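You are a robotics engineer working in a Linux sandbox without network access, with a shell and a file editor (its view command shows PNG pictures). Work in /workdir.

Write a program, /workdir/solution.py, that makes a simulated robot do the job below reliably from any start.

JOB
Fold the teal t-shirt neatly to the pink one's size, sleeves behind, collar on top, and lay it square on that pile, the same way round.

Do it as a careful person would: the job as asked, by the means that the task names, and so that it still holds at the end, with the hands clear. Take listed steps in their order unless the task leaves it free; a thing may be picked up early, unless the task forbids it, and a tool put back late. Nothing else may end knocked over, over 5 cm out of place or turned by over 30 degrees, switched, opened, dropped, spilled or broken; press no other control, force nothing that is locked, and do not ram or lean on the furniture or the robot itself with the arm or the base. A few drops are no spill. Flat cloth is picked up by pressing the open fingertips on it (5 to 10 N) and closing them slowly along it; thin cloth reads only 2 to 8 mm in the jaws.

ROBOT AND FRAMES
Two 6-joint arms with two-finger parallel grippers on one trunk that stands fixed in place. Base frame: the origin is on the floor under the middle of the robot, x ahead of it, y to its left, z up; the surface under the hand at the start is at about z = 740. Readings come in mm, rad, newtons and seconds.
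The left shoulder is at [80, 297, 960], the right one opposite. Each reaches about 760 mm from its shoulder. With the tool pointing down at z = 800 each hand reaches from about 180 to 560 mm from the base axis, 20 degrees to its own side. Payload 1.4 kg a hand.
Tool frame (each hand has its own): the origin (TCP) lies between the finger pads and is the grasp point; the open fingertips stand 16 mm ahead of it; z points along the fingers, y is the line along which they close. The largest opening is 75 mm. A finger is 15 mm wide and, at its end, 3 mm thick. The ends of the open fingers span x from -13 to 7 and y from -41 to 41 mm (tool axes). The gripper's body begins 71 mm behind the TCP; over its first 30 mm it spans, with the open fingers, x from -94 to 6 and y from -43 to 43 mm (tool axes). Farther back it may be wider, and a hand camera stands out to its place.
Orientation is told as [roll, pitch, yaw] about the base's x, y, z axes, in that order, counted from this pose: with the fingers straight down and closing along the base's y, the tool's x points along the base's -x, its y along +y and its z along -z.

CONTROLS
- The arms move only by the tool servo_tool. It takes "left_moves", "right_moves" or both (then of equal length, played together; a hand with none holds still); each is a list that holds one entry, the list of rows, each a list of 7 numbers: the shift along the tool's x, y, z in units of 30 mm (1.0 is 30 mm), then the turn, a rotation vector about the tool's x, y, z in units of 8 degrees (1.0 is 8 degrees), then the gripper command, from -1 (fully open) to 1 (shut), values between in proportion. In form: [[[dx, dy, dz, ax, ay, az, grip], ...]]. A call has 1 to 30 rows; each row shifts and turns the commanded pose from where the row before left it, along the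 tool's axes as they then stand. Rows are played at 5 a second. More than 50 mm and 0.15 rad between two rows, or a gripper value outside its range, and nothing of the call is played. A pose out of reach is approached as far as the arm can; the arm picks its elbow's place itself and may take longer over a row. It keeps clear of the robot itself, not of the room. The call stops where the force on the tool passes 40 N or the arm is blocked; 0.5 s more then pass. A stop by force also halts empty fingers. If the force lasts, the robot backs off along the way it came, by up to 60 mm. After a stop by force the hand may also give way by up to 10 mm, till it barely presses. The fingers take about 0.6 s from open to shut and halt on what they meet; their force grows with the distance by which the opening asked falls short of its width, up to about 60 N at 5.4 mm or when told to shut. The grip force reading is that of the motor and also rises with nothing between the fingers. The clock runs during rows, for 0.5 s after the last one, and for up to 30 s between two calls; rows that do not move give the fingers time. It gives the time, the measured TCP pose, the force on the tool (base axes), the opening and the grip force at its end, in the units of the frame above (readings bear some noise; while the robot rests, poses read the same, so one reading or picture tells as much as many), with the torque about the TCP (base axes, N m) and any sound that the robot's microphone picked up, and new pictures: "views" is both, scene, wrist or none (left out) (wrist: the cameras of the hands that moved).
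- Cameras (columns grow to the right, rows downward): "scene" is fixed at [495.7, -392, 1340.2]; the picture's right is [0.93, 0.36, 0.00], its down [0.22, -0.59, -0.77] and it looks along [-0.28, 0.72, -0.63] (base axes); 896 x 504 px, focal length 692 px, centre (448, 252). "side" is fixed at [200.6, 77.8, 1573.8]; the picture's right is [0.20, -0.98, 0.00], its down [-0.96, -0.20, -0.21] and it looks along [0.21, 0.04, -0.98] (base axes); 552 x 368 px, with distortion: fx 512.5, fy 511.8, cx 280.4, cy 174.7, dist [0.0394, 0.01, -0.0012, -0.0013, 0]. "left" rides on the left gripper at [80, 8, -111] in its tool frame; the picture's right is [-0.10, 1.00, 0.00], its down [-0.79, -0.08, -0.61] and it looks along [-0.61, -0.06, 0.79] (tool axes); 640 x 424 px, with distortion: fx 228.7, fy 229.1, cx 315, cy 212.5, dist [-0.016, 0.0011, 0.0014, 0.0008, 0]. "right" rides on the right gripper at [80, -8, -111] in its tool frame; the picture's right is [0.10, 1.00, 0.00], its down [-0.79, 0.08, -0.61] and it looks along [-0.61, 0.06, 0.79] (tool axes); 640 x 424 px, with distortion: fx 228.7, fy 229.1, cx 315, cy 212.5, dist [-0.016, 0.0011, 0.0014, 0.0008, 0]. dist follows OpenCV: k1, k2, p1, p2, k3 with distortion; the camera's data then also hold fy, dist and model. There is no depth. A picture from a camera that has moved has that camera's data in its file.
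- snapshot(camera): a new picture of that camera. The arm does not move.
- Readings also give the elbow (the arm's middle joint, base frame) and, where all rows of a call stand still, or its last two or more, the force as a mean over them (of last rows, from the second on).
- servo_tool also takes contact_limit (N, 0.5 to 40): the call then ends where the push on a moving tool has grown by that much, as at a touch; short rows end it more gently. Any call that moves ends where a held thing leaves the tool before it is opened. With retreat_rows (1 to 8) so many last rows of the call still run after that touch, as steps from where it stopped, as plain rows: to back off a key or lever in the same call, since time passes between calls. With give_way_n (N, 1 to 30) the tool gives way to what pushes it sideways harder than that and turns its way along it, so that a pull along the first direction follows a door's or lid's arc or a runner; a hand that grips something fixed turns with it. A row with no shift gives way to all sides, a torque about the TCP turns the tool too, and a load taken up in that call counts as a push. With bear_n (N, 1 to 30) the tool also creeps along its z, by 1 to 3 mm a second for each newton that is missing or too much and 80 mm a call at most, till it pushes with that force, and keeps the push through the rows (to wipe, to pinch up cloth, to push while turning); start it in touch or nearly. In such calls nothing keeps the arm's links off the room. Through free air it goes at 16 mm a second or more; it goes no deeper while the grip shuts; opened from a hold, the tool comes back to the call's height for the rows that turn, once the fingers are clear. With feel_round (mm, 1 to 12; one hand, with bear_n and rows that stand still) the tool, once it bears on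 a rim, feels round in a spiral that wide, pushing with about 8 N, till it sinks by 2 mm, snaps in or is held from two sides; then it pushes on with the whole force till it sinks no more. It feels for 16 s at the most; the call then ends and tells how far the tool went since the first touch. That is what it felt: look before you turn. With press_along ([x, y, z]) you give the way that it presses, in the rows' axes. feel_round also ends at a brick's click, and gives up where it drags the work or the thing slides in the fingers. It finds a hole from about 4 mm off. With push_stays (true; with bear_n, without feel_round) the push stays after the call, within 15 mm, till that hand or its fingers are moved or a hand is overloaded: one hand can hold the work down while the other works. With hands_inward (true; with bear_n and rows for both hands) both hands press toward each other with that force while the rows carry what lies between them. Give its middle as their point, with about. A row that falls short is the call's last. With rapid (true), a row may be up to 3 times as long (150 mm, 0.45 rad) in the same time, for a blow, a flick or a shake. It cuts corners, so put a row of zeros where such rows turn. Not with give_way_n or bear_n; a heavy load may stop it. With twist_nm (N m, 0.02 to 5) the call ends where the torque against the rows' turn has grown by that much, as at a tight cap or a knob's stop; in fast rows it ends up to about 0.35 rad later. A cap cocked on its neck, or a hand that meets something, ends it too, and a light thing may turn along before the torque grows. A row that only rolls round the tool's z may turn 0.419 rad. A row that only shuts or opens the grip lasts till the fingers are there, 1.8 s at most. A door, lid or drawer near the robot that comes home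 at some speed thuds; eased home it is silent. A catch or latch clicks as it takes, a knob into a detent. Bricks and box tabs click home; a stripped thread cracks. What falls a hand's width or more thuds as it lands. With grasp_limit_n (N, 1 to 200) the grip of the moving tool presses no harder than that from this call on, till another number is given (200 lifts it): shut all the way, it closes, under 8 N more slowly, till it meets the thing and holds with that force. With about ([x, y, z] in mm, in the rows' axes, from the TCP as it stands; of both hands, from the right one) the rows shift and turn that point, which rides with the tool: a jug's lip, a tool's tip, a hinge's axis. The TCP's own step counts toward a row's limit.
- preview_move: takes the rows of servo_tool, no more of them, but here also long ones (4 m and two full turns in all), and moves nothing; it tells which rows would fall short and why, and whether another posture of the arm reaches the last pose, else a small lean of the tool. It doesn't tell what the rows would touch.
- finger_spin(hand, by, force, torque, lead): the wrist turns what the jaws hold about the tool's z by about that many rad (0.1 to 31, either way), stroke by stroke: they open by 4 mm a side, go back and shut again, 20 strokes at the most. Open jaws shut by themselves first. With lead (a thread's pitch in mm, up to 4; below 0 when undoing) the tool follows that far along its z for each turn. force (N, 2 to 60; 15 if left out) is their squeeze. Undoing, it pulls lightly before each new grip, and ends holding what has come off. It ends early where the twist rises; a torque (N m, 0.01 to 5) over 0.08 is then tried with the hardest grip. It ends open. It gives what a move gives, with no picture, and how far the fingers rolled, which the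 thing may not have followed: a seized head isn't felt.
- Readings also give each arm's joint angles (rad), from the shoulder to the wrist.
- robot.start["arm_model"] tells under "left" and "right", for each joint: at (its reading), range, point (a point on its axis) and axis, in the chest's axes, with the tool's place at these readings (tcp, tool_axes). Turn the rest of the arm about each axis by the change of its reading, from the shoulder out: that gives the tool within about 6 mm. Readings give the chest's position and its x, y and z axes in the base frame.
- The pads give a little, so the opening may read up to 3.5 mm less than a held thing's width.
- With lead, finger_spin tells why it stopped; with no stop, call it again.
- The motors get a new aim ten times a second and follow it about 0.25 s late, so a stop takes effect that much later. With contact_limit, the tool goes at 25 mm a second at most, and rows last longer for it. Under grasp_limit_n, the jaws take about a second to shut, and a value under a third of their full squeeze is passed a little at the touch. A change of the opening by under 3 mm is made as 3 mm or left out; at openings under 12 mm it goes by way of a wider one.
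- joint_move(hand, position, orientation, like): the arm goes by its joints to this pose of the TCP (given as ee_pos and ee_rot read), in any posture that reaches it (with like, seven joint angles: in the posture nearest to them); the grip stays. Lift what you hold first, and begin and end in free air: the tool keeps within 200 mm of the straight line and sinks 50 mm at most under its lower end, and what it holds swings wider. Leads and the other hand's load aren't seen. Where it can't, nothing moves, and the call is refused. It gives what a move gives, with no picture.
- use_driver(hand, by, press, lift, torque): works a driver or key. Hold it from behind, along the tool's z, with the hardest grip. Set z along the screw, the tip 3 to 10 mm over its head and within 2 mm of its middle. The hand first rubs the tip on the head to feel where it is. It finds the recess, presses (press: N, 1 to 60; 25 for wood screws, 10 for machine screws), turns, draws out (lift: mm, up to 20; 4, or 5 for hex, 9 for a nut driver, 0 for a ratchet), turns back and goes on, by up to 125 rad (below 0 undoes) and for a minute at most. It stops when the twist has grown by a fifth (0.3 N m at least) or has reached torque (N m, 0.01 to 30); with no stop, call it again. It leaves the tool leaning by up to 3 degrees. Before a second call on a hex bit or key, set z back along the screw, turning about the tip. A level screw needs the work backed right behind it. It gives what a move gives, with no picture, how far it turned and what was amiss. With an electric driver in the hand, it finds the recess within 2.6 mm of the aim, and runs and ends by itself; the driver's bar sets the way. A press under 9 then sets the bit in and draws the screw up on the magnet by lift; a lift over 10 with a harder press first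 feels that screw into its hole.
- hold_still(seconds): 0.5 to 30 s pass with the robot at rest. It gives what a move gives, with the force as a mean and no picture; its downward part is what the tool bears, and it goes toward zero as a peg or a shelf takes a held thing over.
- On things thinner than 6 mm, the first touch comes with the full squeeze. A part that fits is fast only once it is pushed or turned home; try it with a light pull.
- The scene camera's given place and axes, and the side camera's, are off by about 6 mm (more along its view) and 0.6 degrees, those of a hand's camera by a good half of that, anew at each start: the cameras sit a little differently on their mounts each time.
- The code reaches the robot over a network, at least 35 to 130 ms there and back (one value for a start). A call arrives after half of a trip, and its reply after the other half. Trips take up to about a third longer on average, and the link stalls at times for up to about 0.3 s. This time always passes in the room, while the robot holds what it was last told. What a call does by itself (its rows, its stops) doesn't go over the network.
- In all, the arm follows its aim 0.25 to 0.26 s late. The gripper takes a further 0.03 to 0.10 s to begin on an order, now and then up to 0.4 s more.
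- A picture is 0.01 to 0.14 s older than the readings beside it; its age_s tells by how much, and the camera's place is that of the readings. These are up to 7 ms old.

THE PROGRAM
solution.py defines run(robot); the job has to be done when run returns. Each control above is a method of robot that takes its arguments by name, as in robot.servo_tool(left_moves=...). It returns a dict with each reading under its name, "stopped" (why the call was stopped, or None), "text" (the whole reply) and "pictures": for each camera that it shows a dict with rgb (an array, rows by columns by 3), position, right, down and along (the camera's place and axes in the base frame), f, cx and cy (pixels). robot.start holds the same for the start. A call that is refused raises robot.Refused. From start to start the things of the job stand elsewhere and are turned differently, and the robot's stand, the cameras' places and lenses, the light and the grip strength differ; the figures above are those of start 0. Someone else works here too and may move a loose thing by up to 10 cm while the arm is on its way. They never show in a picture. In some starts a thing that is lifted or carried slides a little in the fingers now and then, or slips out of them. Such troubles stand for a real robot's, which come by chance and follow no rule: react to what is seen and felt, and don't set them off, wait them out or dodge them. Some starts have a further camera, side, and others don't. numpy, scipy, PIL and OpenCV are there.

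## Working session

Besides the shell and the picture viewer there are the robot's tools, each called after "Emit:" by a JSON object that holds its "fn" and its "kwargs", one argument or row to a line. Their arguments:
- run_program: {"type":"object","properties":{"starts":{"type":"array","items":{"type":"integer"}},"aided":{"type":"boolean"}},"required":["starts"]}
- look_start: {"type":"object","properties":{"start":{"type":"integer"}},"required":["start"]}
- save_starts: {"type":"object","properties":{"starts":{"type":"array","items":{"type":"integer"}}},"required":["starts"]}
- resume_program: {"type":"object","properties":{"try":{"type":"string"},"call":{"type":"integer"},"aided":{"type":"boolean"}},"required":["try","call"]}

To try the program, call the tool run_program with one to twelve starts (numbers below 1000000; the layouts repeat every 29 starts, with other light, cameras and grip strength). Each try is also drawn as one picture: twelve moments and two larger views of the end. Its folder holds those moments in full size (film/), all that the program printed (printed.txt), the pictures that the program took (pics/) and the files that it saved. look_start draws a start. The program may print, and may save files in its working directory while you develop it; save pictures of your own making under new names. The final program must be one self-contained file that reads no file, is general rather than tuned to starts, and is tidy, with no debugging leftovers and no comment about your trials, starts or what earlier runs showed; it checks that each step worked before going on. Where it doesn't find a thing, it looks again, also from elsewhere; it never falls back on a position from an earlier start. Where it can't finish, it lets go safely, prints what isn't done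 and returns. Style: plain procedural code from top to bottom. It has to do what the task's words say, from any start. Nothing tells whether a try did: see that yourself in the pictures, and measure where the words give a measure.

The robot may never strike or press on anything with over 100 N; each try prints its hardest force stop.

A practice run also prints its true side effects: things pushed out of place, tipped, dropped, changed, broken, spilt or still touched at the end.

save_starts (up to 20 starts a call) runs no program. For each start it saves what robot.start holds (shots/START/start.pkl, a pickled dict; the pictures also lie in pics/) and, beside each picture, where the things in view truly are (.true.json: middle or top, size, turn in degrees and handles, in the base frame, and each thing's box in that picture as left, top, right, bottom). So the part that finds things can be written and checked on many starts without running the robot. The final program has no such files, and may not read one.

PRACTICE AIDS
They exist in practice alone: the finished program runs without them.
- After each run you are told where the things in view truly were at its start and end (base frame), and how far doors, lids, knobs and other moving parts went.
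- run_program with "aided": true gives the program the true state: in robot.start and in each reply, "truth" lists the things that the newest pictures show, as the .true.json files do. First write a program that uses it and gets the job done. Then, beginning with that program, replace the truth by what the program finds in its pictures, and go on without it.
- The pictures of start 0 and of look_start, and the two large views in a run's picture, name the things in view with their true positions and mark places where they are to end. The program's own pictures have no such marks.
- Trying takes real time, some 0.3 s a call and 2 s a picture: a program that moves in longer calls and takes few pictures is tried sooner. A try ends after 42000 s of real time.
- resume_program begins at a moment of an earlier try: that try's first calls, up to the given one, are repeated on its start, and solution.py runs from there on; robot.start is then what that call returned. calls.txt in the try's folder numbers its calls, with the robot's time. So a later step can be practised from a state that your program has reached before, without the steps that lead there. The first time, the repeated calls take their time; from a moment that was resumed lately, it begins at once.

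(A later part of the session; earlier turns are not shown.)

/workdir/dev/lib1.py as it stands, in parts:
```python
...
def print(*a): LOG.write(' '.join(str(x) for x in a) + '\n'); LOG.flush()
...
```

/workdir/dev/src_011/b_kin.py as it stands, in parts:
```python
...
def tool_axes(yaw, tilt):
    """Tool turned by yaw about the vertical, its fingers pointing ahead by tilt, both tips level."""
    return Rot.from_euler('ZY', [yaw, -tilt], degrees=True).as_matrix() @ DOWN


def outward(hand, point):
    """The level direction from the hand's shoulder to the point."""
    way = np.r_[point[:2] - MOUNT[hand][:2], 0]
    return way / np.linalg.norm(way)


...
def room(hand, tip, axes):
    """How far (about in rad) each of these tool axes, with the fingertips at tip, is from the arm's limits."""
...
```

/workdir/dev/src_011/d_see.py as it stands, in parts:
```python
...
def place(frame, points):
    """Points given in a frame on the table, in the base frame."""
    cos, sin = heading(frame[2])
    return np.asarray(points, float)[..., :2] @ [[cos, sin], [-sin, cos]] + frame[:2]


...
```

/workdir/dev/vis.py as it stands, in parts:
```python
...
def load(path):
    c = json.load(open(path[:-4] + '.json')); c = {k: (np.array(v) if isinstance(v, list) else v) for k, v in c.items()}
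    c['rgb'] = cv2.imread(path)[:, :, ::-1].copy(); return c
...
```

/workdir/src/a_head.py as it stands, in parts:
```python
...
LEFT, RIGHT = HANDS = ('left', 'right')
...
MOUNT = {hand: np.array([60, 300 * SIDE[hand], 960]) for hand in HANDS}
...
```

View /tmp/top.png

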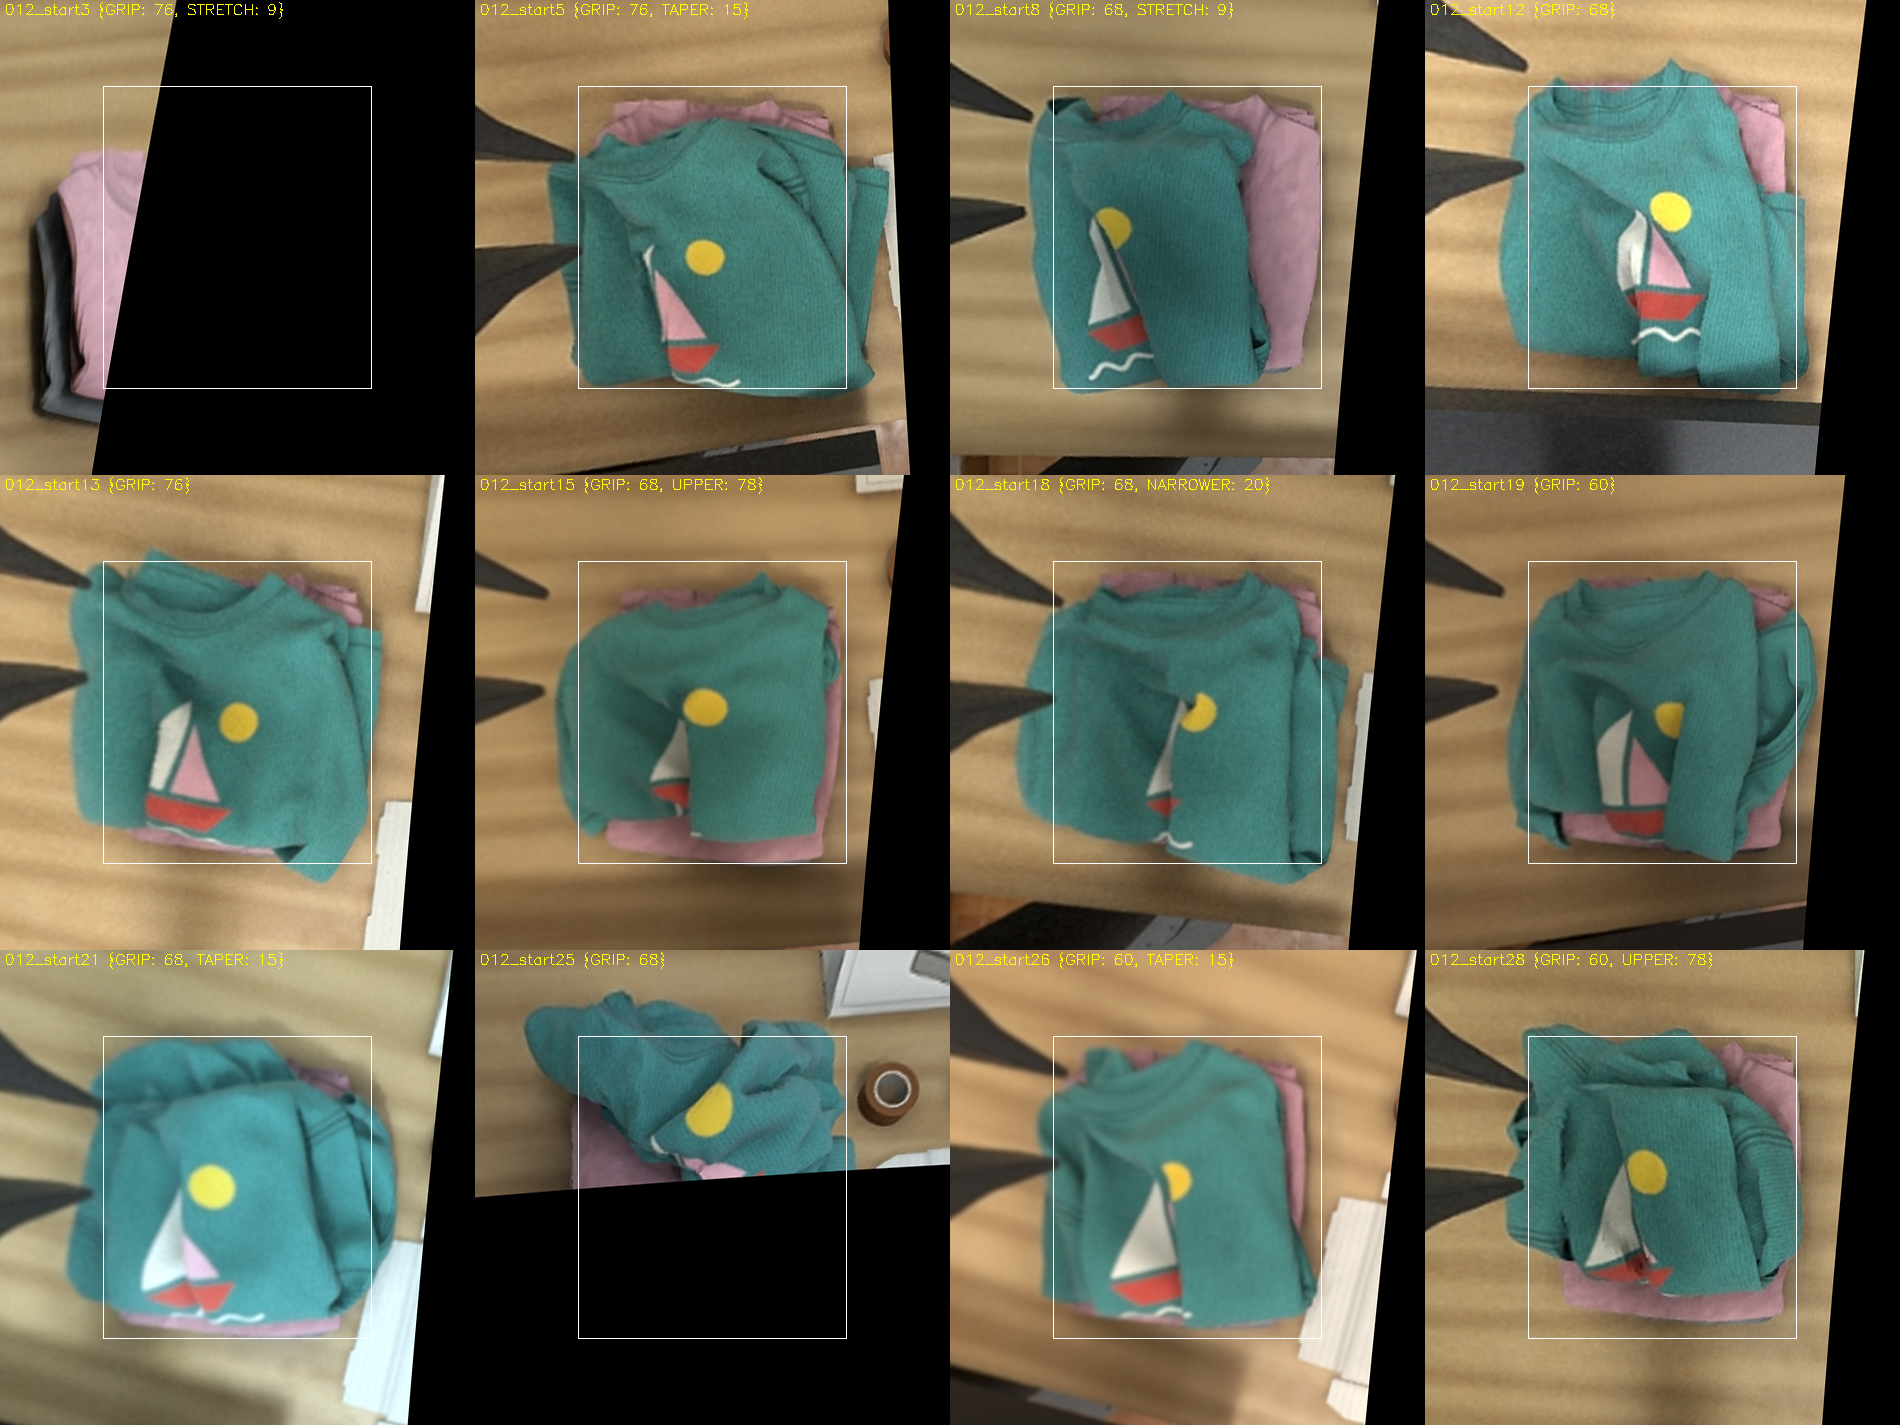

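```bash
cd /workdir; python3 dev/fin.py 011; cp /tmp/top.png /tmp/top011.png; cp /tmp/left.png /tmp/left011.png; cp /tmp/beside.png /tmp/beside011.png; cat /tmp/h.py; ls runs/012_start26/pics | tr '\n' ' '; cat runs/012_start26/log.txt | tail -50
```

```text
import sys; sys.path.insert(0,'/workdir/dev')
from fin import *
ds=sorted(glob.glob(f'/workdir/runs/{sys.argv[1]}_start*'),key=lambda d:int(d.split('start')[-1]))
ims=[]
for d in ds:
    sc=[p for p in sorted(glob.glob(d+'/pics/*_scene.png')) if glob.glob(p[:-9]+'left.png') and glob.glob(p[:-9]+'right.png')]
    im=cv2.imread(sc[-3])[120:504,330:710]; im=cv2.resize(im,None,fx=1.25,fy=1.25); cv2.putText(im,d.split('/')[-1],(4,14),0,0.5,(0,255,255),1); ims.append(im)
grid(ims,4,'/tmp/hang.png')
000_left.json 000_left.png 000_right.json 000_right.png 000_scene.json 000_scene.png 000_side.json 000_side.png 002_left.json 002_left.png 003_right.json 003_right.png 004_side.json 004_side.png 005_scene.json 005_scene.png 007_right.json 007_right.png 009_right.json 009_right.png 011_right.json 011_right.png 012_scene.json 012_scene.png 014_scene.json 014_scene.png 024_left.json 024_left.png 025_scene.json 025_scene.png 027_scene.json 027_scene.png 043_left.json 043_left.png 047_scene.json 047_scene.png 049_scene.json 049_scene.png 057_left.json 057_left.png 057_right.json 057_right.png 057_scene.json 057_scene.png 059_left.json 059_left.png 059_right.json 059_right.png 059_scene.json 059_scene.png 060_side.json 060_side.png 061_left.json 061_left.png 061_right.json 061_right.png 061_scene.json 061_scene.png 062_side.json 062_side.png 064_left.json 064_left.png 064_right.json 064_right.png 064_scene.json 064_scene.png 065_side.json 065_side.png 066_left.json 066_left.png 066_right.json 066_right.png 066_scene.json 066_scene.png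 067_side.json 067_side.png 068_left.json 068_left.png 068_right.json 068_right.png 068_scene.json 068_scene.png 069_side.json 069_side.png 075_right.json 075_right.png 078_right.json 078_right.png 080_left.json 080_left.png 083_scene.json 083_scene.png 084_side.json 084_side.png  35 take_middle                t=62.0 r [ 331.2 -330.8  983. ] [-1.  0.  1.] F [ 5. -0.  1.] w 21.8 0.0 
 36 take_middle/find_strip     t=64.8 l [ 385.9  -72.4 1000.9] [-14. -14.  -2.] F [-3.  4. -3.] w 21.8 0.0 
    measure take_middle/find_strip/measure [429.9 -67.6  84. ] len 283 [193. 191. 189. 187. 185. 182. 180. 177. 173.]
  = find_strip (array([438.2,  11.3,  84. ]), array([193.5, 191.5, 189.1, 187.3, 185.5, 181.5, 179.5, 177.3, 173.4]))  
 38 take_middle                t=67.0 l [343.7  16.8 872.6] [ -1. -30. -26.] F [ 2. -1.  1.] w 21.8 0.0 
 39 take_middle                t=69.8 r [531.5   0.5 871.2] [  1. -27.  26.] F [-2. -1.  0.] w 21.8 0.1 
  grips {'left': array([378.5,  17.5, -26. ,  30. ]), 'right': array([497.9,   5. ,  26. ,  14. ])}
 41 take_middle/pinch          t=71.3 l [379.2  17.5 783.9] [ -0. -31. -26.] F [-1.  0.  1.] w 41.7 0.1 
 41 take_middle/pinch          t=71.3 r [499.5   6.6 782.8] [ -0. -14.  27.] F [ 4.  3. -0.] w 41.7 0.1 
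    stirred [1, 0, 0]
 43 take_middle/pinch          t=72.7 l [379.1  17.4 757.5] [ -0. -30. -26.] F [-1.  0.  1.] w 41.7 0.1 
 43 take_middle/pinch          t=72.7 r [496.7   3.7 753.5] [ -1. -13.  27.] F [ 7.  4. -2.] w 41.7 0.2 
 44 take_middle/pinch/bear     t=74.8 l [381.5  15.5 749.5] [ -1. -33. -25.] F [-0.  0.  6.] w 41.7 0.0 
 45 take_middle/pinch/bear     t=77.0 r [496.6   3.5 747.3] [ -1. -14.  27.] F [2. 1. 4.] w 41.7 0.1 
 46 take_middle/pinch/bear     t=80.3 l [381.8  12.  749.8] [ -4. -38. -24.] F [ 0. -1.  5.] w 3.1 55.4 
 47 take_middle/pinch/bear     t=83.1 r [495.9   3.5 747.1] [  0. -17.  27.] F [3. 2. 8.] w 3.5 55.2 
 48 take_middle/pinch/set_fingers t=84.1 l [381.9  12.  749.8] [ -4. -38. -24.] F [ 1. -1.  6.] w 2.7 54.8 
 48 take_middle/pinch/set_fingers t=84.1 r [495.6   3.5 746.8] [  0. -17.  27.] F [1. 2. 6.] w 3.5 55.4 
   TRUE [[337, -374, 783], [381, -376, 783], [371, -2, 745], [443, -42, 741]] [423.0, 46.0, 743.0] 799.0 wall 2297
 49 take_middle/pinch/shift    t=85.7 l [367.8  29.1 772.3] [  2. -25. -27.] F [-1.  2. -1.] w 2.7 54.6 
 49 take_middle/pinch/shift    t=85.7 r [478.3  -5.  769.8] [-1. -9. 27.] F [-9. -5.  1.] w 3.1 54.9 
 50 lay_on_pile                t=89.9 l [ 399.9  -67.1 1117.2] [  2. -40. -60.] F [ 1. -0. -1.] w 2.7 54.6 
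 50 lay_on_pile                t=89.9 r [ 484.  -142.1 1130.9] [ 17. -36. -13.] F [2. 2. 2.] w 3.1 54.2 
   !! left hand out of reach, approached as far as the arm can: row 17 (row 17: the arm can't take that pose from this posture; short by 13.0 mm and 0.052 rad)
   TRUE [[400, -169, 742], [402, -241, 783], [506, -77, 1003], [361, -25, 900]] [446.0, -72.0, 1091.0] 1147.0 wall 2466
 52 lay_on_pile                t=93.8 l [ 441.9 -256.2 1218.2] [  88.  -63. -161.] F [ 1. -3.  1.] w 2.7 55.3 
 52 lay_on_pile                t=93.8 r [ 474.1 -364.6 1223.8] [ 35. -40. -56.] F [-3.  3. -4.] w 3.1 55.4 
   TRUE [[438, -236, 785], [484, -395, 814], [534, -324, 1098], [402, -242, 991]] [474.0, -292.0, 1194.0] 1242.0 wall 2591
 54 lay_on_pile/lay            t=98.3 l [ 350.8 -288.8 1115.4] [  43.  -61. -128.] F [  5. -12.   2.] w 2.7 55.2 
 54 lay_on_pile/lay            t=98.3 r [ 374.9 -403.7 1112.2] [ 12. -24. -46.] F [1. 2. 1.] w 3.1 54.3 
   TRUE [[440, -238, 788], [477, -374, 788], [426, -359, 986], [334, -252, 883]] [381.0, -324.0, 1081.0] 1126.0 wall 2683
 56 lay_on_pile/lay            t=101.5 l [ 233.3 -320.   975.6] [  10.  -49. -101.] F [-1.  4. -2.] w 2.7 55.2 
 56 lay_on_pile/lay            t=101.5 r [ 261.4 -436.3  961.7] [  0.   2. -44.] F [-1.  3.  2.] w 3.1 54.9 
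   TRUE [[436, -238, 788], [453, -381, 793], [304, -382, 840], [268, -266, 782]] [260.0, -352.0, 932.0] 979.0 wall 2754
 58 lay_on_pile/lay            t=104.9 l [ 405.6 -272.   820.3] [  19.  -47. -109.] F [ 2. -6.  1.] w 2.7 55.5 
 58 lay_on_pile/lay            t=104.9 r [ 437.8 -393.2  809.5] [ -1.   3. -42.] F [-3.  6.  1.] w 3.1 55.1 
   TRUE [[438, -239, 787], [455, -372, 784], [322, -380, 807], [278, -261, 783]] [424.0, -313.0, 800.0] 845.0 wall 2827
 60 lay_on_pile/let_go/set_fingers t=106.2 l [ 395.1 -252.5  801.3] [  12.  -43. -104.] F [ 0. -1.  1.] w 21.8 0.1 
 60 lay_on_pile/let_go/set_fingers t=106.2 r [ 456.1 -422.4  804.2] [ -3.  -4. -43.] F [-1. -0.  0.] w 21.8 0.1 
 61 lay_on_pile/let_go/shift   t=107.6 l [ 394.1 -242.4  850.9] [  7. -41. -99.] F [-5.  6. -1.] w 21.8 0.0 
 61 lay_on_pile/let_go/shift   t=107.6 r [ 458.5 -426.5  871.1] [ -1.  -1. -43.] F [-4.  2. -1.] w 21.8 0.0 
 62 check_result               t=111.1 l [ 304.6  148.4 1003.3] [ -1.  -2. -12.] F [ 3. -2.  2.] w 21.8 0.1 
 62 check_result               t=111.1 r [ 456.3 -423.9  950.6] [-2. -6.  1.] F [ 2. -1.  0.] w 21.8 0.2 
 63 check_result/beside_pile   t=113.6 r [ 297.  -130.3 1000.9] [ 3. -2. -2.] F [2. 1. 1.] w 21.8 0.1 
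 65                            t=117.4 r [ 364.7 -369.1 1039.8] [-9.  3. 94.] F [-2.  1. -2.] w 21.8 0.0 
 67                            t=121.4 r [ 232.3 -540.5 1001.2] [-1. -1.  1.] F [-3.  3. -3.] w 21.8 0.0 
 67                            t=121.4 l [ 315.  -156.5  900.5] [  1. -19. -74.] F [-4.  8. -3.] w 21.8 0.1 
 69                            t=124.5 l [303.3 294.8 998.6] [ 0. -0. -0.] F [ 0. -1. -1.] w 21.8 0.1 
   TRUE [[438, -239, 787], [453, -366, 786], [320, -381, 807], [278, -261, 783]] [424.0, -299.0, 803.0] 843.0 wall 2951
   TRUE [[438, -239, 787], [453, -366, 786], [320, -381, 807], [278, -261, 783]] [424.0, -299.0, 803.0] 843.0 wall 2952
```

View /tmp/top011.png

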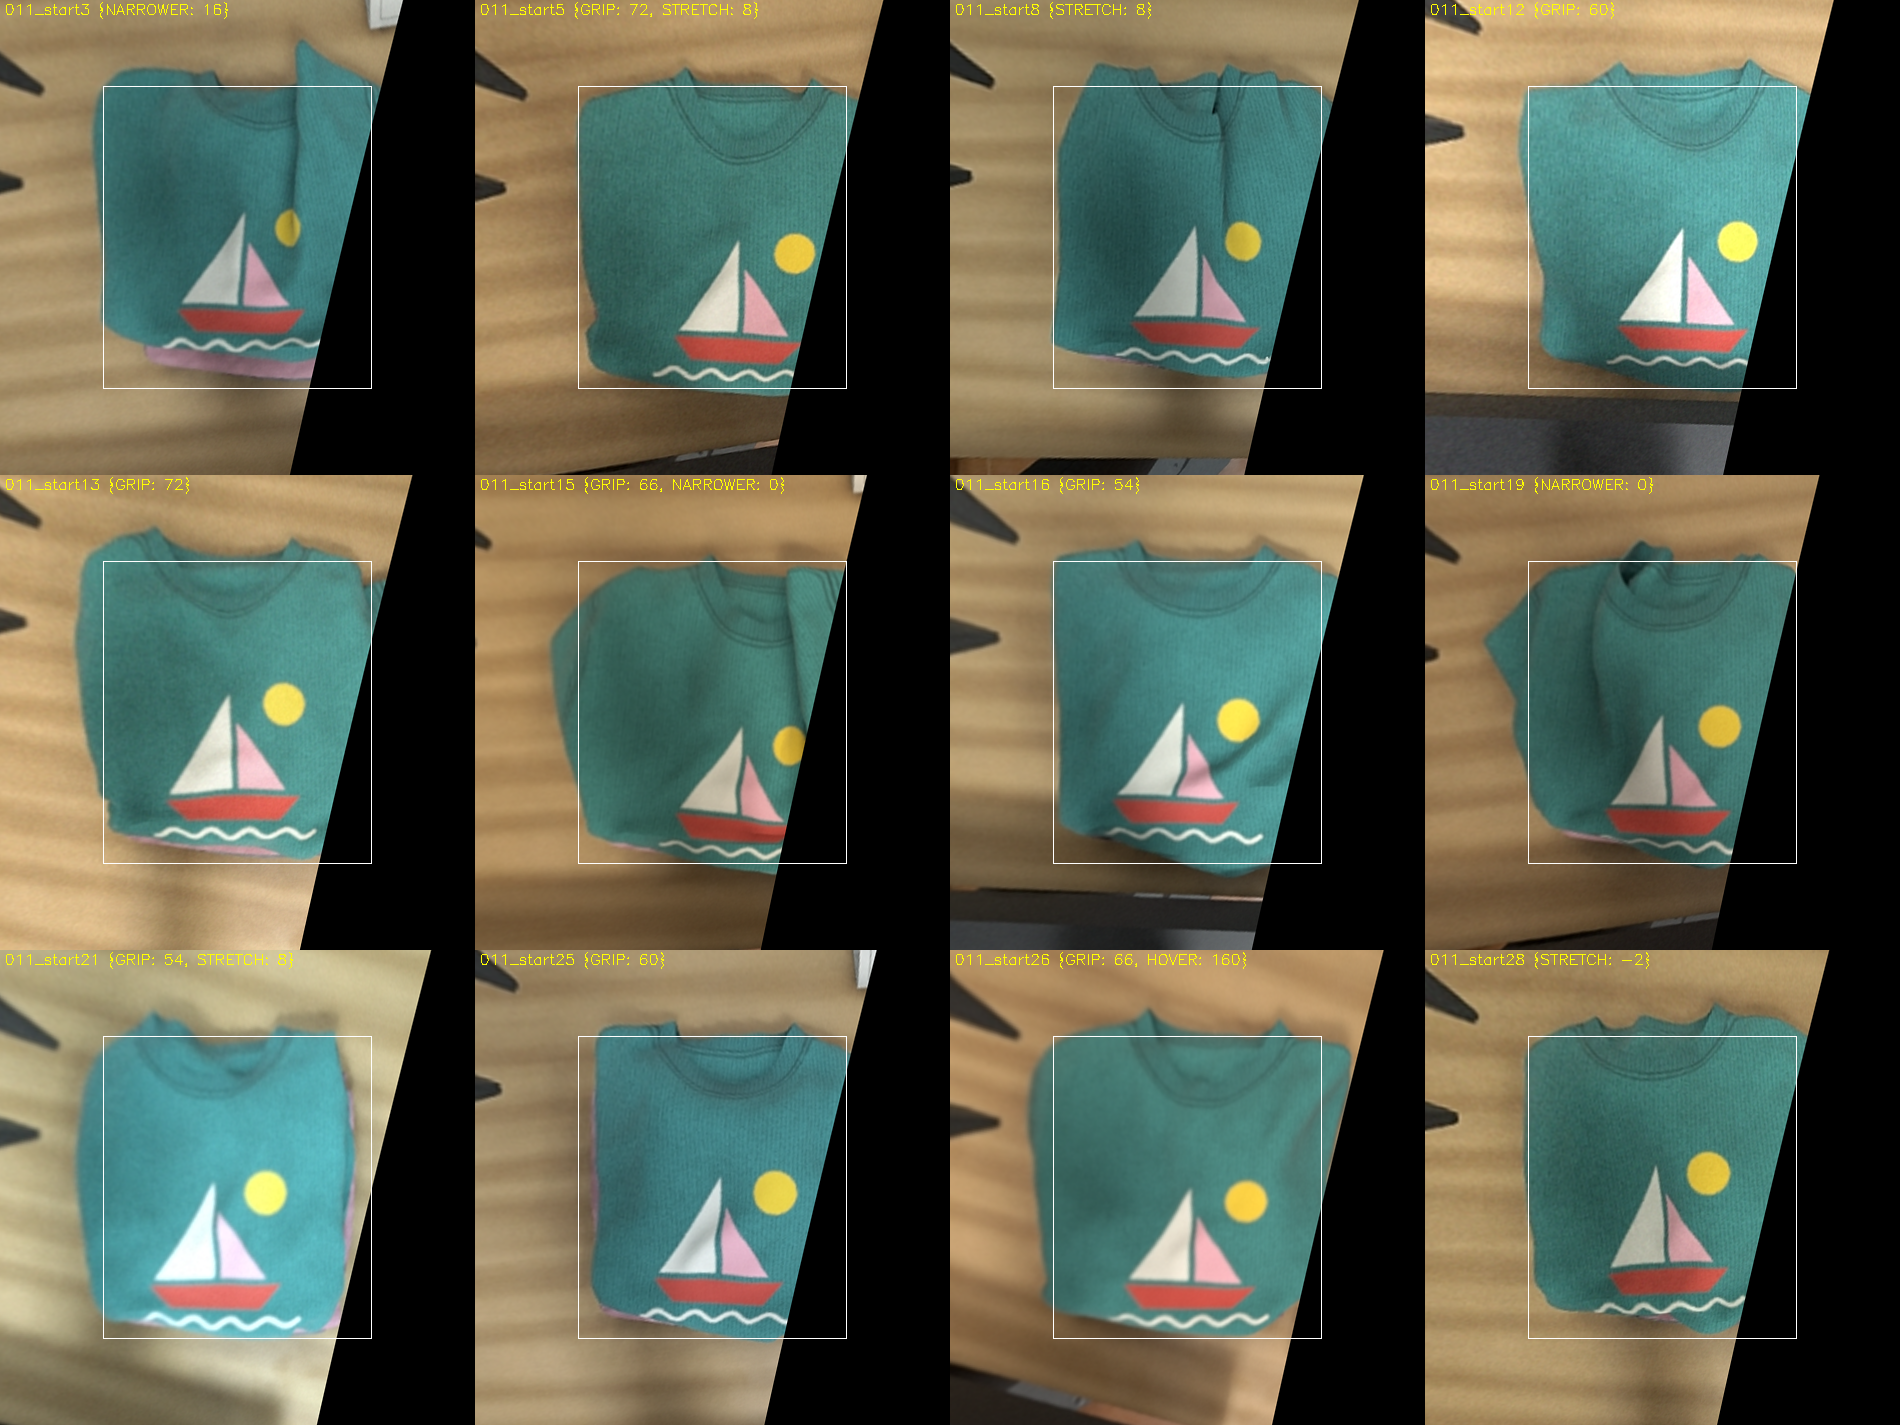

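```bash
cd /workdir; cat dev/dry3.py; ls shots/0 shots/0/pics; python3 - <<'E'
import json,glob
d=json.load(open(glob.glob('/workdir/shots/0/pics/*right.true.json')[0]))
print(json.dumps(d)[:2500])
E
```

```text
"""Dry run with drawn pictures: code paths, row limits, reach, rough clearance."""
import sys, os, pickle, json, traceback, numpy as np, cv2
from scipy.spatial.transform import Rotation as Rot
os.environ['DRY']=sys.argv[1]
ns={}; exec(open('/workdir/solution.py').read(), ns)
k={}
for f in ('base','kin','clear'): exec(open(f'/workdir/dev/{f}.py').read(),k)
place,SHIRT=ns['place'],ns['SHIRT']
def col(t,g): return tuple(float(x) for x in ((g+6)*np.exp([t[0],0,t[1]])-6))
def rect(a,b): return np.array([(-a,-b),(a,-b),(a,b),(-a,b)],float)
class Fake:
    class Refused(Exception): pass
    def __init__(s,n):
        s.start=pickle.load(open(f'/workdir/shots/{n}/start.pkl','rb')); T={t['name']:t for t in json.load(open(f'/workdir/shots/{n}/pics/000_scene.true.json'))['things']+json.load(open(f'/workdir/shots/{n}/pics/000_right.true.json'))['things']}
        t=T['teal t-shirt']; oc=np.array(t['own_corners'])[:,:2]; o=(oc[0]+oc[1])/2; u=np.array(t['neck'][:2])-o
        s.teal=(place(np.r_[o,np.degrees(np.arctan2(u[1],u[0]))],SHIRT),742); p=T['folded pink t-shirt']; s.pile=np.r_[p['centre'][:2],(p['yaw']+90+90)%180-90]
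        s.r=dict(s.start); s.r['text']=''; s.mount={}; s.worst={}
        for h in ('left','right'):
            c=s.start['pictures'][h]; p,R=k['pose'](s.start,h); s.mount[h]=(R.T@(np.array(c['position'])-p),np.array([c['right'],c['down'],c['along']])@R)
        s.start['pictures']={c:s.draw(c) for c in s.start['pictures']}
    def draw(s,camera):
        c=dict(s.start['pictures'][camera]); c['dist']=[0]*5
        if camera in s.mount:
            p,R=k['pose'](s.r,camera); c['position']=p+R@s.mount[camera][0]; c['right'],c['down'],c['along']=s.mount[camera][1]@R.T
        A=np.array([c['right'],c['down'],c['along']]); H,W=c['rgb'].shape[:2]; im=np.zeros((H,W,3),np.uint8); im[:]=col((.18,-.3),140)
        yy,xx=np.mgrid[:H,:W]; rays=np.dstack([(xx-c['cx'])/c['f'],(yy-c['cy'])/c.get('fy',c['f']),np.ones((H,W))])@A
        for (poly,z),t in sorted((((place(s.pile,rect(122,107.5)),771),(.25,.06)),(s.teal,(-.57,-.02))),key=lambda a:a[0][1]):
            P=np.array(c['position'])+rays*((z-c['position'][2])/np.minimum(rays[...,2:],-1e-3)); m=np.zeros((1600,2000),np.uint8); cv2.fillPoly(m,[((poly+[0,1000])[:,::-1]).round().astype(np.int32)],1)
            im[m[np.clip(P[...,0].round(),0,1599).astype(int),np.clip(P[...,1].round()+1000,0,1999).astype(int)]>0]=col(t,130)
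        c['rgb']=im; return c
    def snapshot(s,camera):
        return dict(s.r,pictures={camera:s.draw(camera)})
    def preview_move(s,**kw): return dict(text='')
    def hold_still(s,**kw): return s.r
    def servo_tool(s,**kw):
        r=dict(s.r); st=ns['stage'](); P={}; json.dumps(kw); n=len((kw.get('left_moves') or kw.get('right_moves'))[0]); assert 0<n<=30
        for h in('left','right'):
            p,R=k['pose'](r,h); P[h]=[(p,R)]*n
            if h+'_moves' not in kw: continue
            rows=np.array(kw[h+'_moves'][0]); assert len(rows)==n; P[h]=[]
            for row in rows:
                assert np.linalg.norm(row[:3])*30<=50 and np.linalg.norm(row[3:6])*np.radians(8)<=0.15, (st,row)
                p=p+R@row[:3]*30; R=R@Rot.from_rotvec(row[3:6]*np.radians(8)).as_matrix(); P[h].append((p,R))
            if 'bear_n' in kw: p[2]=742-16*R[2,2]
            r[h+'_ee_pos']=p.tolist(); r[h+'_ee_rot']=Rot.from_matrix(R@k['R0']).as_euler('xyz').tolist(); r[h+'_grip_width']=max(2.5,(1-row[6])*37.5)
        hands=[h for h in P if h+'_moves' in kw]
        g=[k['arm_gap'](a,b) for a,b in zip(P['left'],P['right'])]; m={h[0]:round(float(min(k['margin'](h,*x) for x in P[h])),2) for h in hands}; b={h[0]:round(min(k['body_gap'](h,*x) for x in P[h])) for h in hands}
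        w=max(k['wall_y']('left',*x) for x in P['left']); lean={h[0]:round(np.degrees(np.arccos(np.clip(-P[h][-1][1][2,2],-1,1)))) for h in hands}
        bad=min(g)<12 or min(m.values())<-0.01 or min(b.values())<0 or w>410
        if bad or len(sys.argv)>2: print(sys.argv[1],'%-28s rows %d gap %.0f@%d'%(st,n,min(g),np.argmin(g)),'margin',m,'body',b,'wall %.0f'%w,'lean',lean,'<<<' if bad else '')
        fr=sys._getframe()
        loc={}
        while fr: loc.setdefault(fr.f_code.co_name,fr.f_locals); fr=fr.f_back
        if st.startswith('take_shoulder') and not hasattr(s,'pulled'): s.pulled=1; s.teal=(place(np.r_[np.array([590,85])-484*ns['heading'](12),12],SHIRT),742)
        if st.startswith('lay_strip'): s.teal=(place(loc['lay_strip']['strip'],rect(250,103)+[8,0]),745)
        if st.startswith('lay_on_pile/let_go'): s.teal=(place(s.pile,rect(122,107)),792)
        r['clock']+=n*0.2+0.6; r['pictures']={}; s.r=r; return r
f=Fake(int(sys.argv[1])%29); ns['run'](f); print(sys.argv[1],'time %.0f'%f.r['clock'])
shots/0:
pics
start.pkl

shots/0/pics:
000_left.json
000_left.png
000_left.true.json
000_right.json
000_right.png
000_right.true.json
000_scene.json
000_scene.png
000_scene.true.json
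000_side.json
000_side.png
000_side.true.json
{"time_s": 0.0, "things": [{"name": "teal t-shirt", "centre": [489.0, 122.0, 742.0], "corners": [[233.0, -66.0, 743.0], [621.0, -150.0, 743.0], [610.0, 399.0, 743.0], [226.0, 299.0, 742.0]], "top_z": 748.0, "own_corners": [[226.0, 299.0, 742.0], [233.0, -66.0, 743.0], [621.0, -150.0, 743.0], [610.0, 399.0, 743.0]], "lies_open": 1.0, "neck": [713.0, 127.0, 742.0], "box": [247, 71, 593, 303]}, {"name": "folded pink t-shirt", "centre": [334.0, -323.0, 771.0], "size": [215.0, 244.0, 21.0], "yaw": -90.0, "tilt": 0, "foot_top_z": [761.0, 781.0], "box": [-14, 21, 196, 212]}, {"name": "folded grey t-shirt", "centre": [331.0, -320.0, 750.0], "size": [215.0, 244.0, 21.0], "yaw": -93.0, "tilt": 0, "foot_top_z": [738.0, 762.0], "box": [-14, 13, 203, 203]}]}
```

```bash
cd /workdir; cat > /tmp/reach.py <<'E'
import json,glob,numpy as np
ns={}
for f in ('a_head','b_kin','c_move','d_see'): exec(open(f'/workdir/src/{f}.py').read(),ns)
globals().update(ns)
piles={}
for n in range(29):
    T={t['name']:t for f in glob.glob(f'/workdir/shots/{n}/pics/*.true.json') for t in json.load(open(f))['things']}
    p=T['folded pink t-shirt']; piles[n]=np.r_[p['centre'][:2],(p['yaw']+180)%180-90]
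if __name__=='__main__':
  for n,f in sorted(piles.items(),key=lambda a:np.linalg.norm(place(a[1],(95,75))-MOUNT[LEFT][:2])):
    out=[]
    for u,v,z in ((95,75,800),(60,75,850),(-110,75,1020)):
        tip=np.r_[place(f,(u,v)),z]; o=outward(LEFT,tip); yaw=np.degrees(np.arctan2(o[1],o[0]))
        t=next((t for t in range(0,100) if room(LEFT,tip,tool_axes(yaw,t)[None])[0]>0.03),None)
        out.append((round(np.linalg.norm(tip[:2]-MOUNT[LEFT][:2])),round(yaw),t))
    print(n,f,out)
E
python3 /tmp/reach.py
```

```text
12 [ 310. -289.    0.] [(619, -56, 32), (600, -59, 30), (533, -75, 33)]
16 [ 312. -311.    0.] [(639, -57, 36), (620, -60, 34), (554, -75, 37)]
19 [ 335. -276.  -10.] [(644, -54, 37), (619, -56, 34), (515, -70, 29)]
24 [ 334. -294.   -5.] [(647, -55, 38), (625, -57, 35), (538, -71, 34)]
22 [ 335. -330.    9.] [(648, -57, 38), (635, -59, 37), (594, -75, 44)]
18 [ 388. -283.    5.] [(650, -50, 39), (631, -53, 37), (560, -68, 38)]
14 [ 374. -306.    9.] [(651, -53, 39), (635, -55, 37), (582, -71, 42)]
26 [ 360. -336.   14.] [(657, -55, 40), (646, -58, 40), (615, -73, 48)]
11 [ 379. -293.    2.] [(659, -51, 41), (639, -54, 38), (561, -68, 38)]
0 [ 334. -323.    0.] [(661, -56, 41), (642, -59, 39), (572, -73, 40)]
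15 [ 359. -287.   -7.] [(661, -52, 41), (637, -55, 38), (537, -68, 34)]
8 [ 404. -269.   -2.] [(665, -48, 42), (641, -51, 39), (544, -64, 35)]
2 [ 348. -340.    4.] [(674, -56, 44), (657, -59, 42), (598, -73, 45)]
1 [ 324. -346.    0.] [(674, -58, 45), (657, -60, 42), (591, -75, 43)]
6 [ 360. -296.  -10.] [(675, -53, 45), (650, -55, 41), (543, -68, 35)]
5 [ 339. -323.  -10.] [(685, -56, 47), (661, -58, 43), (561, -71, 38)]
21 [ 396. -340.   12.] [(686, -53, 47), (671, -56, 46), (627, -70, 50)]
23 [ 420. -300.    3.] [(688, -49, 48), (667, -51, 45), (585, -65, 42)]
10 [ 405. -330.    8.] [(691, -52, 49), (674, -54, 46), (614, -68, 48)]
4 [ 391. -301.   -7.] [(692, -51, 49), (667, -53, 45), (563, -66, 38)]
3 [ 388. -301.  -10.] [(696, -51, 50), (670, -53, 45), (559, -65, 37)]
9 [ 391. -296.  -12.] [(698, -51, 51), (671, -53, 46), (554, -64, 37)]
28 [ 460. -272.   -1.] [(704, -45, 52), (679, -47, 47), (574, -60, 40)]
7 [ 391. -349.    1.] [(713, -53, 55), (693, -56, 51), (616, -69, 48)]
27 [ 463. -305.    1.] [(725, -47, 59), (702, -49, 53), (607, -61, 46)]
13 [ 500. -288.    6.] [(729, -44, 60), (706, -46, 54), (616, -58, 48)]
20 [ 441. -340.    4.] [(730, -50, 60), (710, -52, 55), (632, -65, 51)]
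17 [ 433. -314.  -11.] [(737, -49, 63), (710, -51, 55), (590, -62, 43)]
25 [ 442. -330.   -7.] [(747, -49, 66), (721, -51, 59), (611, -63, 47)]
```

```bash
cd /workdir; cat dev/kin.py dev/clear.py; tail -12 runs/012_start3/log.txt; cat runs/012_start3/printed.txt; grep -h '!!' runs/01[012]_*/log.txt | grep -v "can't take that pose" | cut -c1-260 | sort | uniq | head -40
```

```text
SIDE = {'left': 1.0, 'right': -1.0}
def ik(h, p, R):
    """Joint angles (turn, shoulder, elbow, wrist pitch, wrist side, roll), wrist point; None if too far."""
    z, x = R[:, 2], R[:, 0]
    w = p - 166 * z - 44 * x - [60, 300 * SIDE[h], 960]
    q1 = np.arctan2(w[1], w[0]); e = np.array([np.cos(q1), np.sin(q1), 0]); a = np.array([-e[1], e[0], 0])
    q5 = np.arcsin(np.clip(z @ a, -1, 1)); pitch = np.arctan2(z @ e, z[2]) % (2 * np.pi)
    r, up = w @ e - 20 - 74 * np.sin(pitch), w[2] - 74 * np.cos(pitch)
    d = np.hypot(r, up); c = (d * d - 264 ** 2 - 252.3 ** 2) / (2 * 264 * 252.3)
    if abs(c) > 1: return None
    bend = np.arccos(c); q2 = np.arctan2(r, up) - np.arctan2(252.3 * np.sin(bend), 264 + 252.3 * c)
    q3 = bend + 0.24; q4 = pitch - q2 - q3
    b = np.cos(pitch) * e - np.sin(pitch) * np.array([0, 0, 1.])
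    q6 = np.arctan2(np.cross(b, x) @ z, b @ x)
    return np.array([q1, q2, q3, q4, q5, q6])
def margin(h, p, R):
    q = ik(h, p, R)
    if q is None: return -1.0
    return min(q[2] - 0.5, 3.0 - q[2], 1.5 - abs(q[3]), 1.45 - abs(q[4]), 2.0 - abs(q[5]), 2.0 - q[1])
def leaned(yaw, lean, toward):
    """Tool with that yaw, its fingers leaning by lean degrees toward the compass direction toward."""
    t = np.radians(toward)
    return Rot.from_rotvec(np.radians(lean) * np.array([np.sin(t), -np.cos(t), 0])).as_matrix() @ ori(yaw)
def radial(h, p): return np.degrees(np.arctan2(p[1] - 300 * SIDE[h], p[0] - 60))
# rough clearance model fitted to preview_move replies (dev only)
def _frames(h,p,R):
    q=ik(h,p,R)
    if q is None: return None,None
    e=np.array([np.cos(q[0]),np.sin(q[0]),0]); up=np.array([0,0,1.]); d=lambda a: e*np.sin(a)+up*np.cos(a)
    S=np.array([60,300*SIDE[h],960.])+20*e; E=S+264*d(q[1]); W=E+252.3*d(q[1]+q[2]-0.24); pitch=q[1]+q[2]+q[3]
    V=W+74*d(pitch); b=d(pitch-np.pi/2); E2=E+60*d(q[1]+q[2]-np.pi/2)
    lin=lambda a,b,n:[a+(b-a)*t for t in np.linspace(0,1,n)]
    T=lambda x,y,z:p+R@np.array([x,y*SIDE[h],z])
    g=[lin(S,E,6),lin(E2,W,7),lin(W,V,3),[V+b*40],[V+b*65],lin(T(-44,0,-166),T(-44,0,-110),3),
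       [T(-75,20,-85),T(-75,-20,-85)],[T(-10,25,-85),T(-10,-25,-85)],[T(80,8,-111)],[T(20,8,-115),T(50,8,-113)],[T(0,0,0),T(-10,0,-30)],[T(-40,0,-60)]]
    return np.array([x for a in g for x in a]),np.array([i for i,a in enumerate(g) for x in a])
_RA=np.array([48.9,52.1,36,35,34.1,32,18,20.5,10,15.8,8,14.8]); _RP=np.array([45,40,40,35,30,40,30.7,22.4,6,6.9,30,22.4])
def arm_gap(l,r):
    a,G=_frames('left',*l); b,_=_frames('right',*r)
    if a is None or b is None: return -99
    return (np.linalg.norm(a[:,None]-b[None],axis=2)-_RA[G][:,None]-_RA[G][None]).min()
def body_gap(h,p,R):
    P,G=_frames(h,p,R)
    if P is None: return -99
    d=np.stack([P[:,0]-181.4,P[:,2]-865],-1); box=np.linalg.norm(np.maximum(d,0),axis=-1)+np.minimum(d.max(-1),0)-_RP[G]
    mount=np.where(P[:,2]<1000,np.hypot(P[:,0]-60,np.abs(P[:,1])-300)-70-_RP[G],99)
    return min(box[G>1].min(),mount[G>1].min())
def wall_y(h,p,R):
    P,G=_frames(h,p,R)
    return 999 if P is None else (P[:,1]+np.maximum(_RA,22)[G])[G>0].max()
    measure take_middle/find_strip/measure [361.9 -34.9  89.9] len 286 [120. 122. 126. 126. 124. 118. 110. 102.  78.]
  = find_strip (array([362. ,  46. ,  89.9]), array([120., 122., 126., 126., 124., 118., 110., 102.,  78.]))  
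 42 take_middle                t=57.5 l [253.5  50.4 864.5] [ -3. -34. -17.] F [ 1. -1.  1.] w 21.8 0.2 
 43 take_middle                t=60.4 r [474.9  43.7 869.1] [  2. -21.  32.] F [7. 6. 2.] w 22.2 0.1 
  grips {'left': array([286. ,  46.1, -20.1,  30. ]), 'right': array([438. ,  45.9,  31.9,  14. ])}
 45 take_middle/pinch          t=62.2 l [285.8  43.9 783.3] [  1. -18. -20.] F [-1. -1.  3.] w 41.8 0.0 
 45 take_middle/pinch          t=62.2 r [441.1  47.1 786.5] [  1. -17.  33.] F [-0. -0.  1.] w 42.2 0.0 
    stirred [0, 0, 0]
 47 take_middle/pinch          t=63.5 l [283.2  46.9 768.9] [ -2. -14. -22.] F [ 1. -1.  0.] w 41.8 0.0 stopped in row 3 (left hand): the arm was blocked (hand on the other arm); the commanded pose is now the measured one
 47 take_middle/pinch          t=63.5 r [439.3  43.8 767.7] [  1. -16.  32.] F [-1.  0.  0.] w 42.2 0.2 stopped in row 3 (left hand): the arm was blocked (hand on the other arm); the commanded pose is now the measured one
   TRUE [[337, -362, 783], [319, -344, 800], [376, 5, 751], [402, -31, 741]] [375.0, 81.0, 750.0] 826.0 wall 1269
   TRUE [[337, -362, 783], [319, -344, 800], [376, 5, 751], [402, -31, 741]] [375.0, 81.0, 750.0] 826.0 wall 1270
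Not done: an arm was stopped: stopped in row 3 (left hand): the arm was blocked (hand on the other arm); the commanded pose is now the measured one
   !! left hand out of reach, approached as far as the arm can: row 1 (row 1: joint 3 at its end (1 is at the shoulder); short by 10.0 mm and 0.035 rad)
   !! left hand out of reach, approached as far as the arm can: row 1 (row 1: joint 3 at its end (1 is at the shoulder); short by 6.0 mm and 0.035 rad)
   !! left hand out of reach, approached as far as the arm can: row 1 (row 1: joint 3 at its end (1 is at the shoulder); short by 6.0 mm and 0.052 rad)
   !! left hand out of reach, approached as far as the arm can: row 1 (row 1: joint 3 at its end (1 is at the shoulder); short by 6.0 mm and 0.07 rad)
   !! left hand out of reach, approached as far as the arm can: row 1 (row 1: the arm would meet the other arm; short by 2.0 mm and 0.052 rad)
   !! left hand out of reach, approached as far as the arm can: row 10 (row 10: joint 4 at its end (1 is at the shoulder); short by 19.0 mm and 0.052 rad)
   !! left hand out of reach, approached as far as the arm can: row 17 (row 17: joint 4 at its end (1 is at the shoulder); short by 11.0 mm and 0.035 rad)
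   !! left hand out of reach, approached as far as the arm can: row 17 (row 17: joint 4 at its end (1 is at the shoulder); short by 23.0 mm and 0.087 rad)
   !! left hand out of reach, approached as far as the arm can: row 2 (row 2: joint 3 at its end (1 is at the shoulder); short by 22.0 mm and 0.122 rad)
   !! left hand out of reach, approached as far as the arm can: row 2 (row 2: joint 3 at its end (1 is at the shoulder); short by 3.0 mm and 0.052 rad)
   !! left hand out of reach, approached as far as the arm can: row 3 (row 3: the arm would meet the robot's body; short by 1.0 mm and 0.0 rad)
   !! left hand out of reach, approached as far as the arm can: row 7 (row 7: the arm would meet the robot's body; short by 0.0 mm and 0.0 rad)
   !! left hand out of reach, approached as far as the arm can: row 8 (row 8: the arm would meet the robot's body; short by 1.0 mm and 0.0 rad)
   !! right hand out of reach, approached as far as the arm can: row 13 (row 13: the arm would meet the other arm; short by 8.0 mm and 0.017 rad)
   !! right hand out of reach, approached as far as the arm can: row 2 (row 2: the arm would meet the other arm; short by 12.0 mm and 0.122 rad)
```

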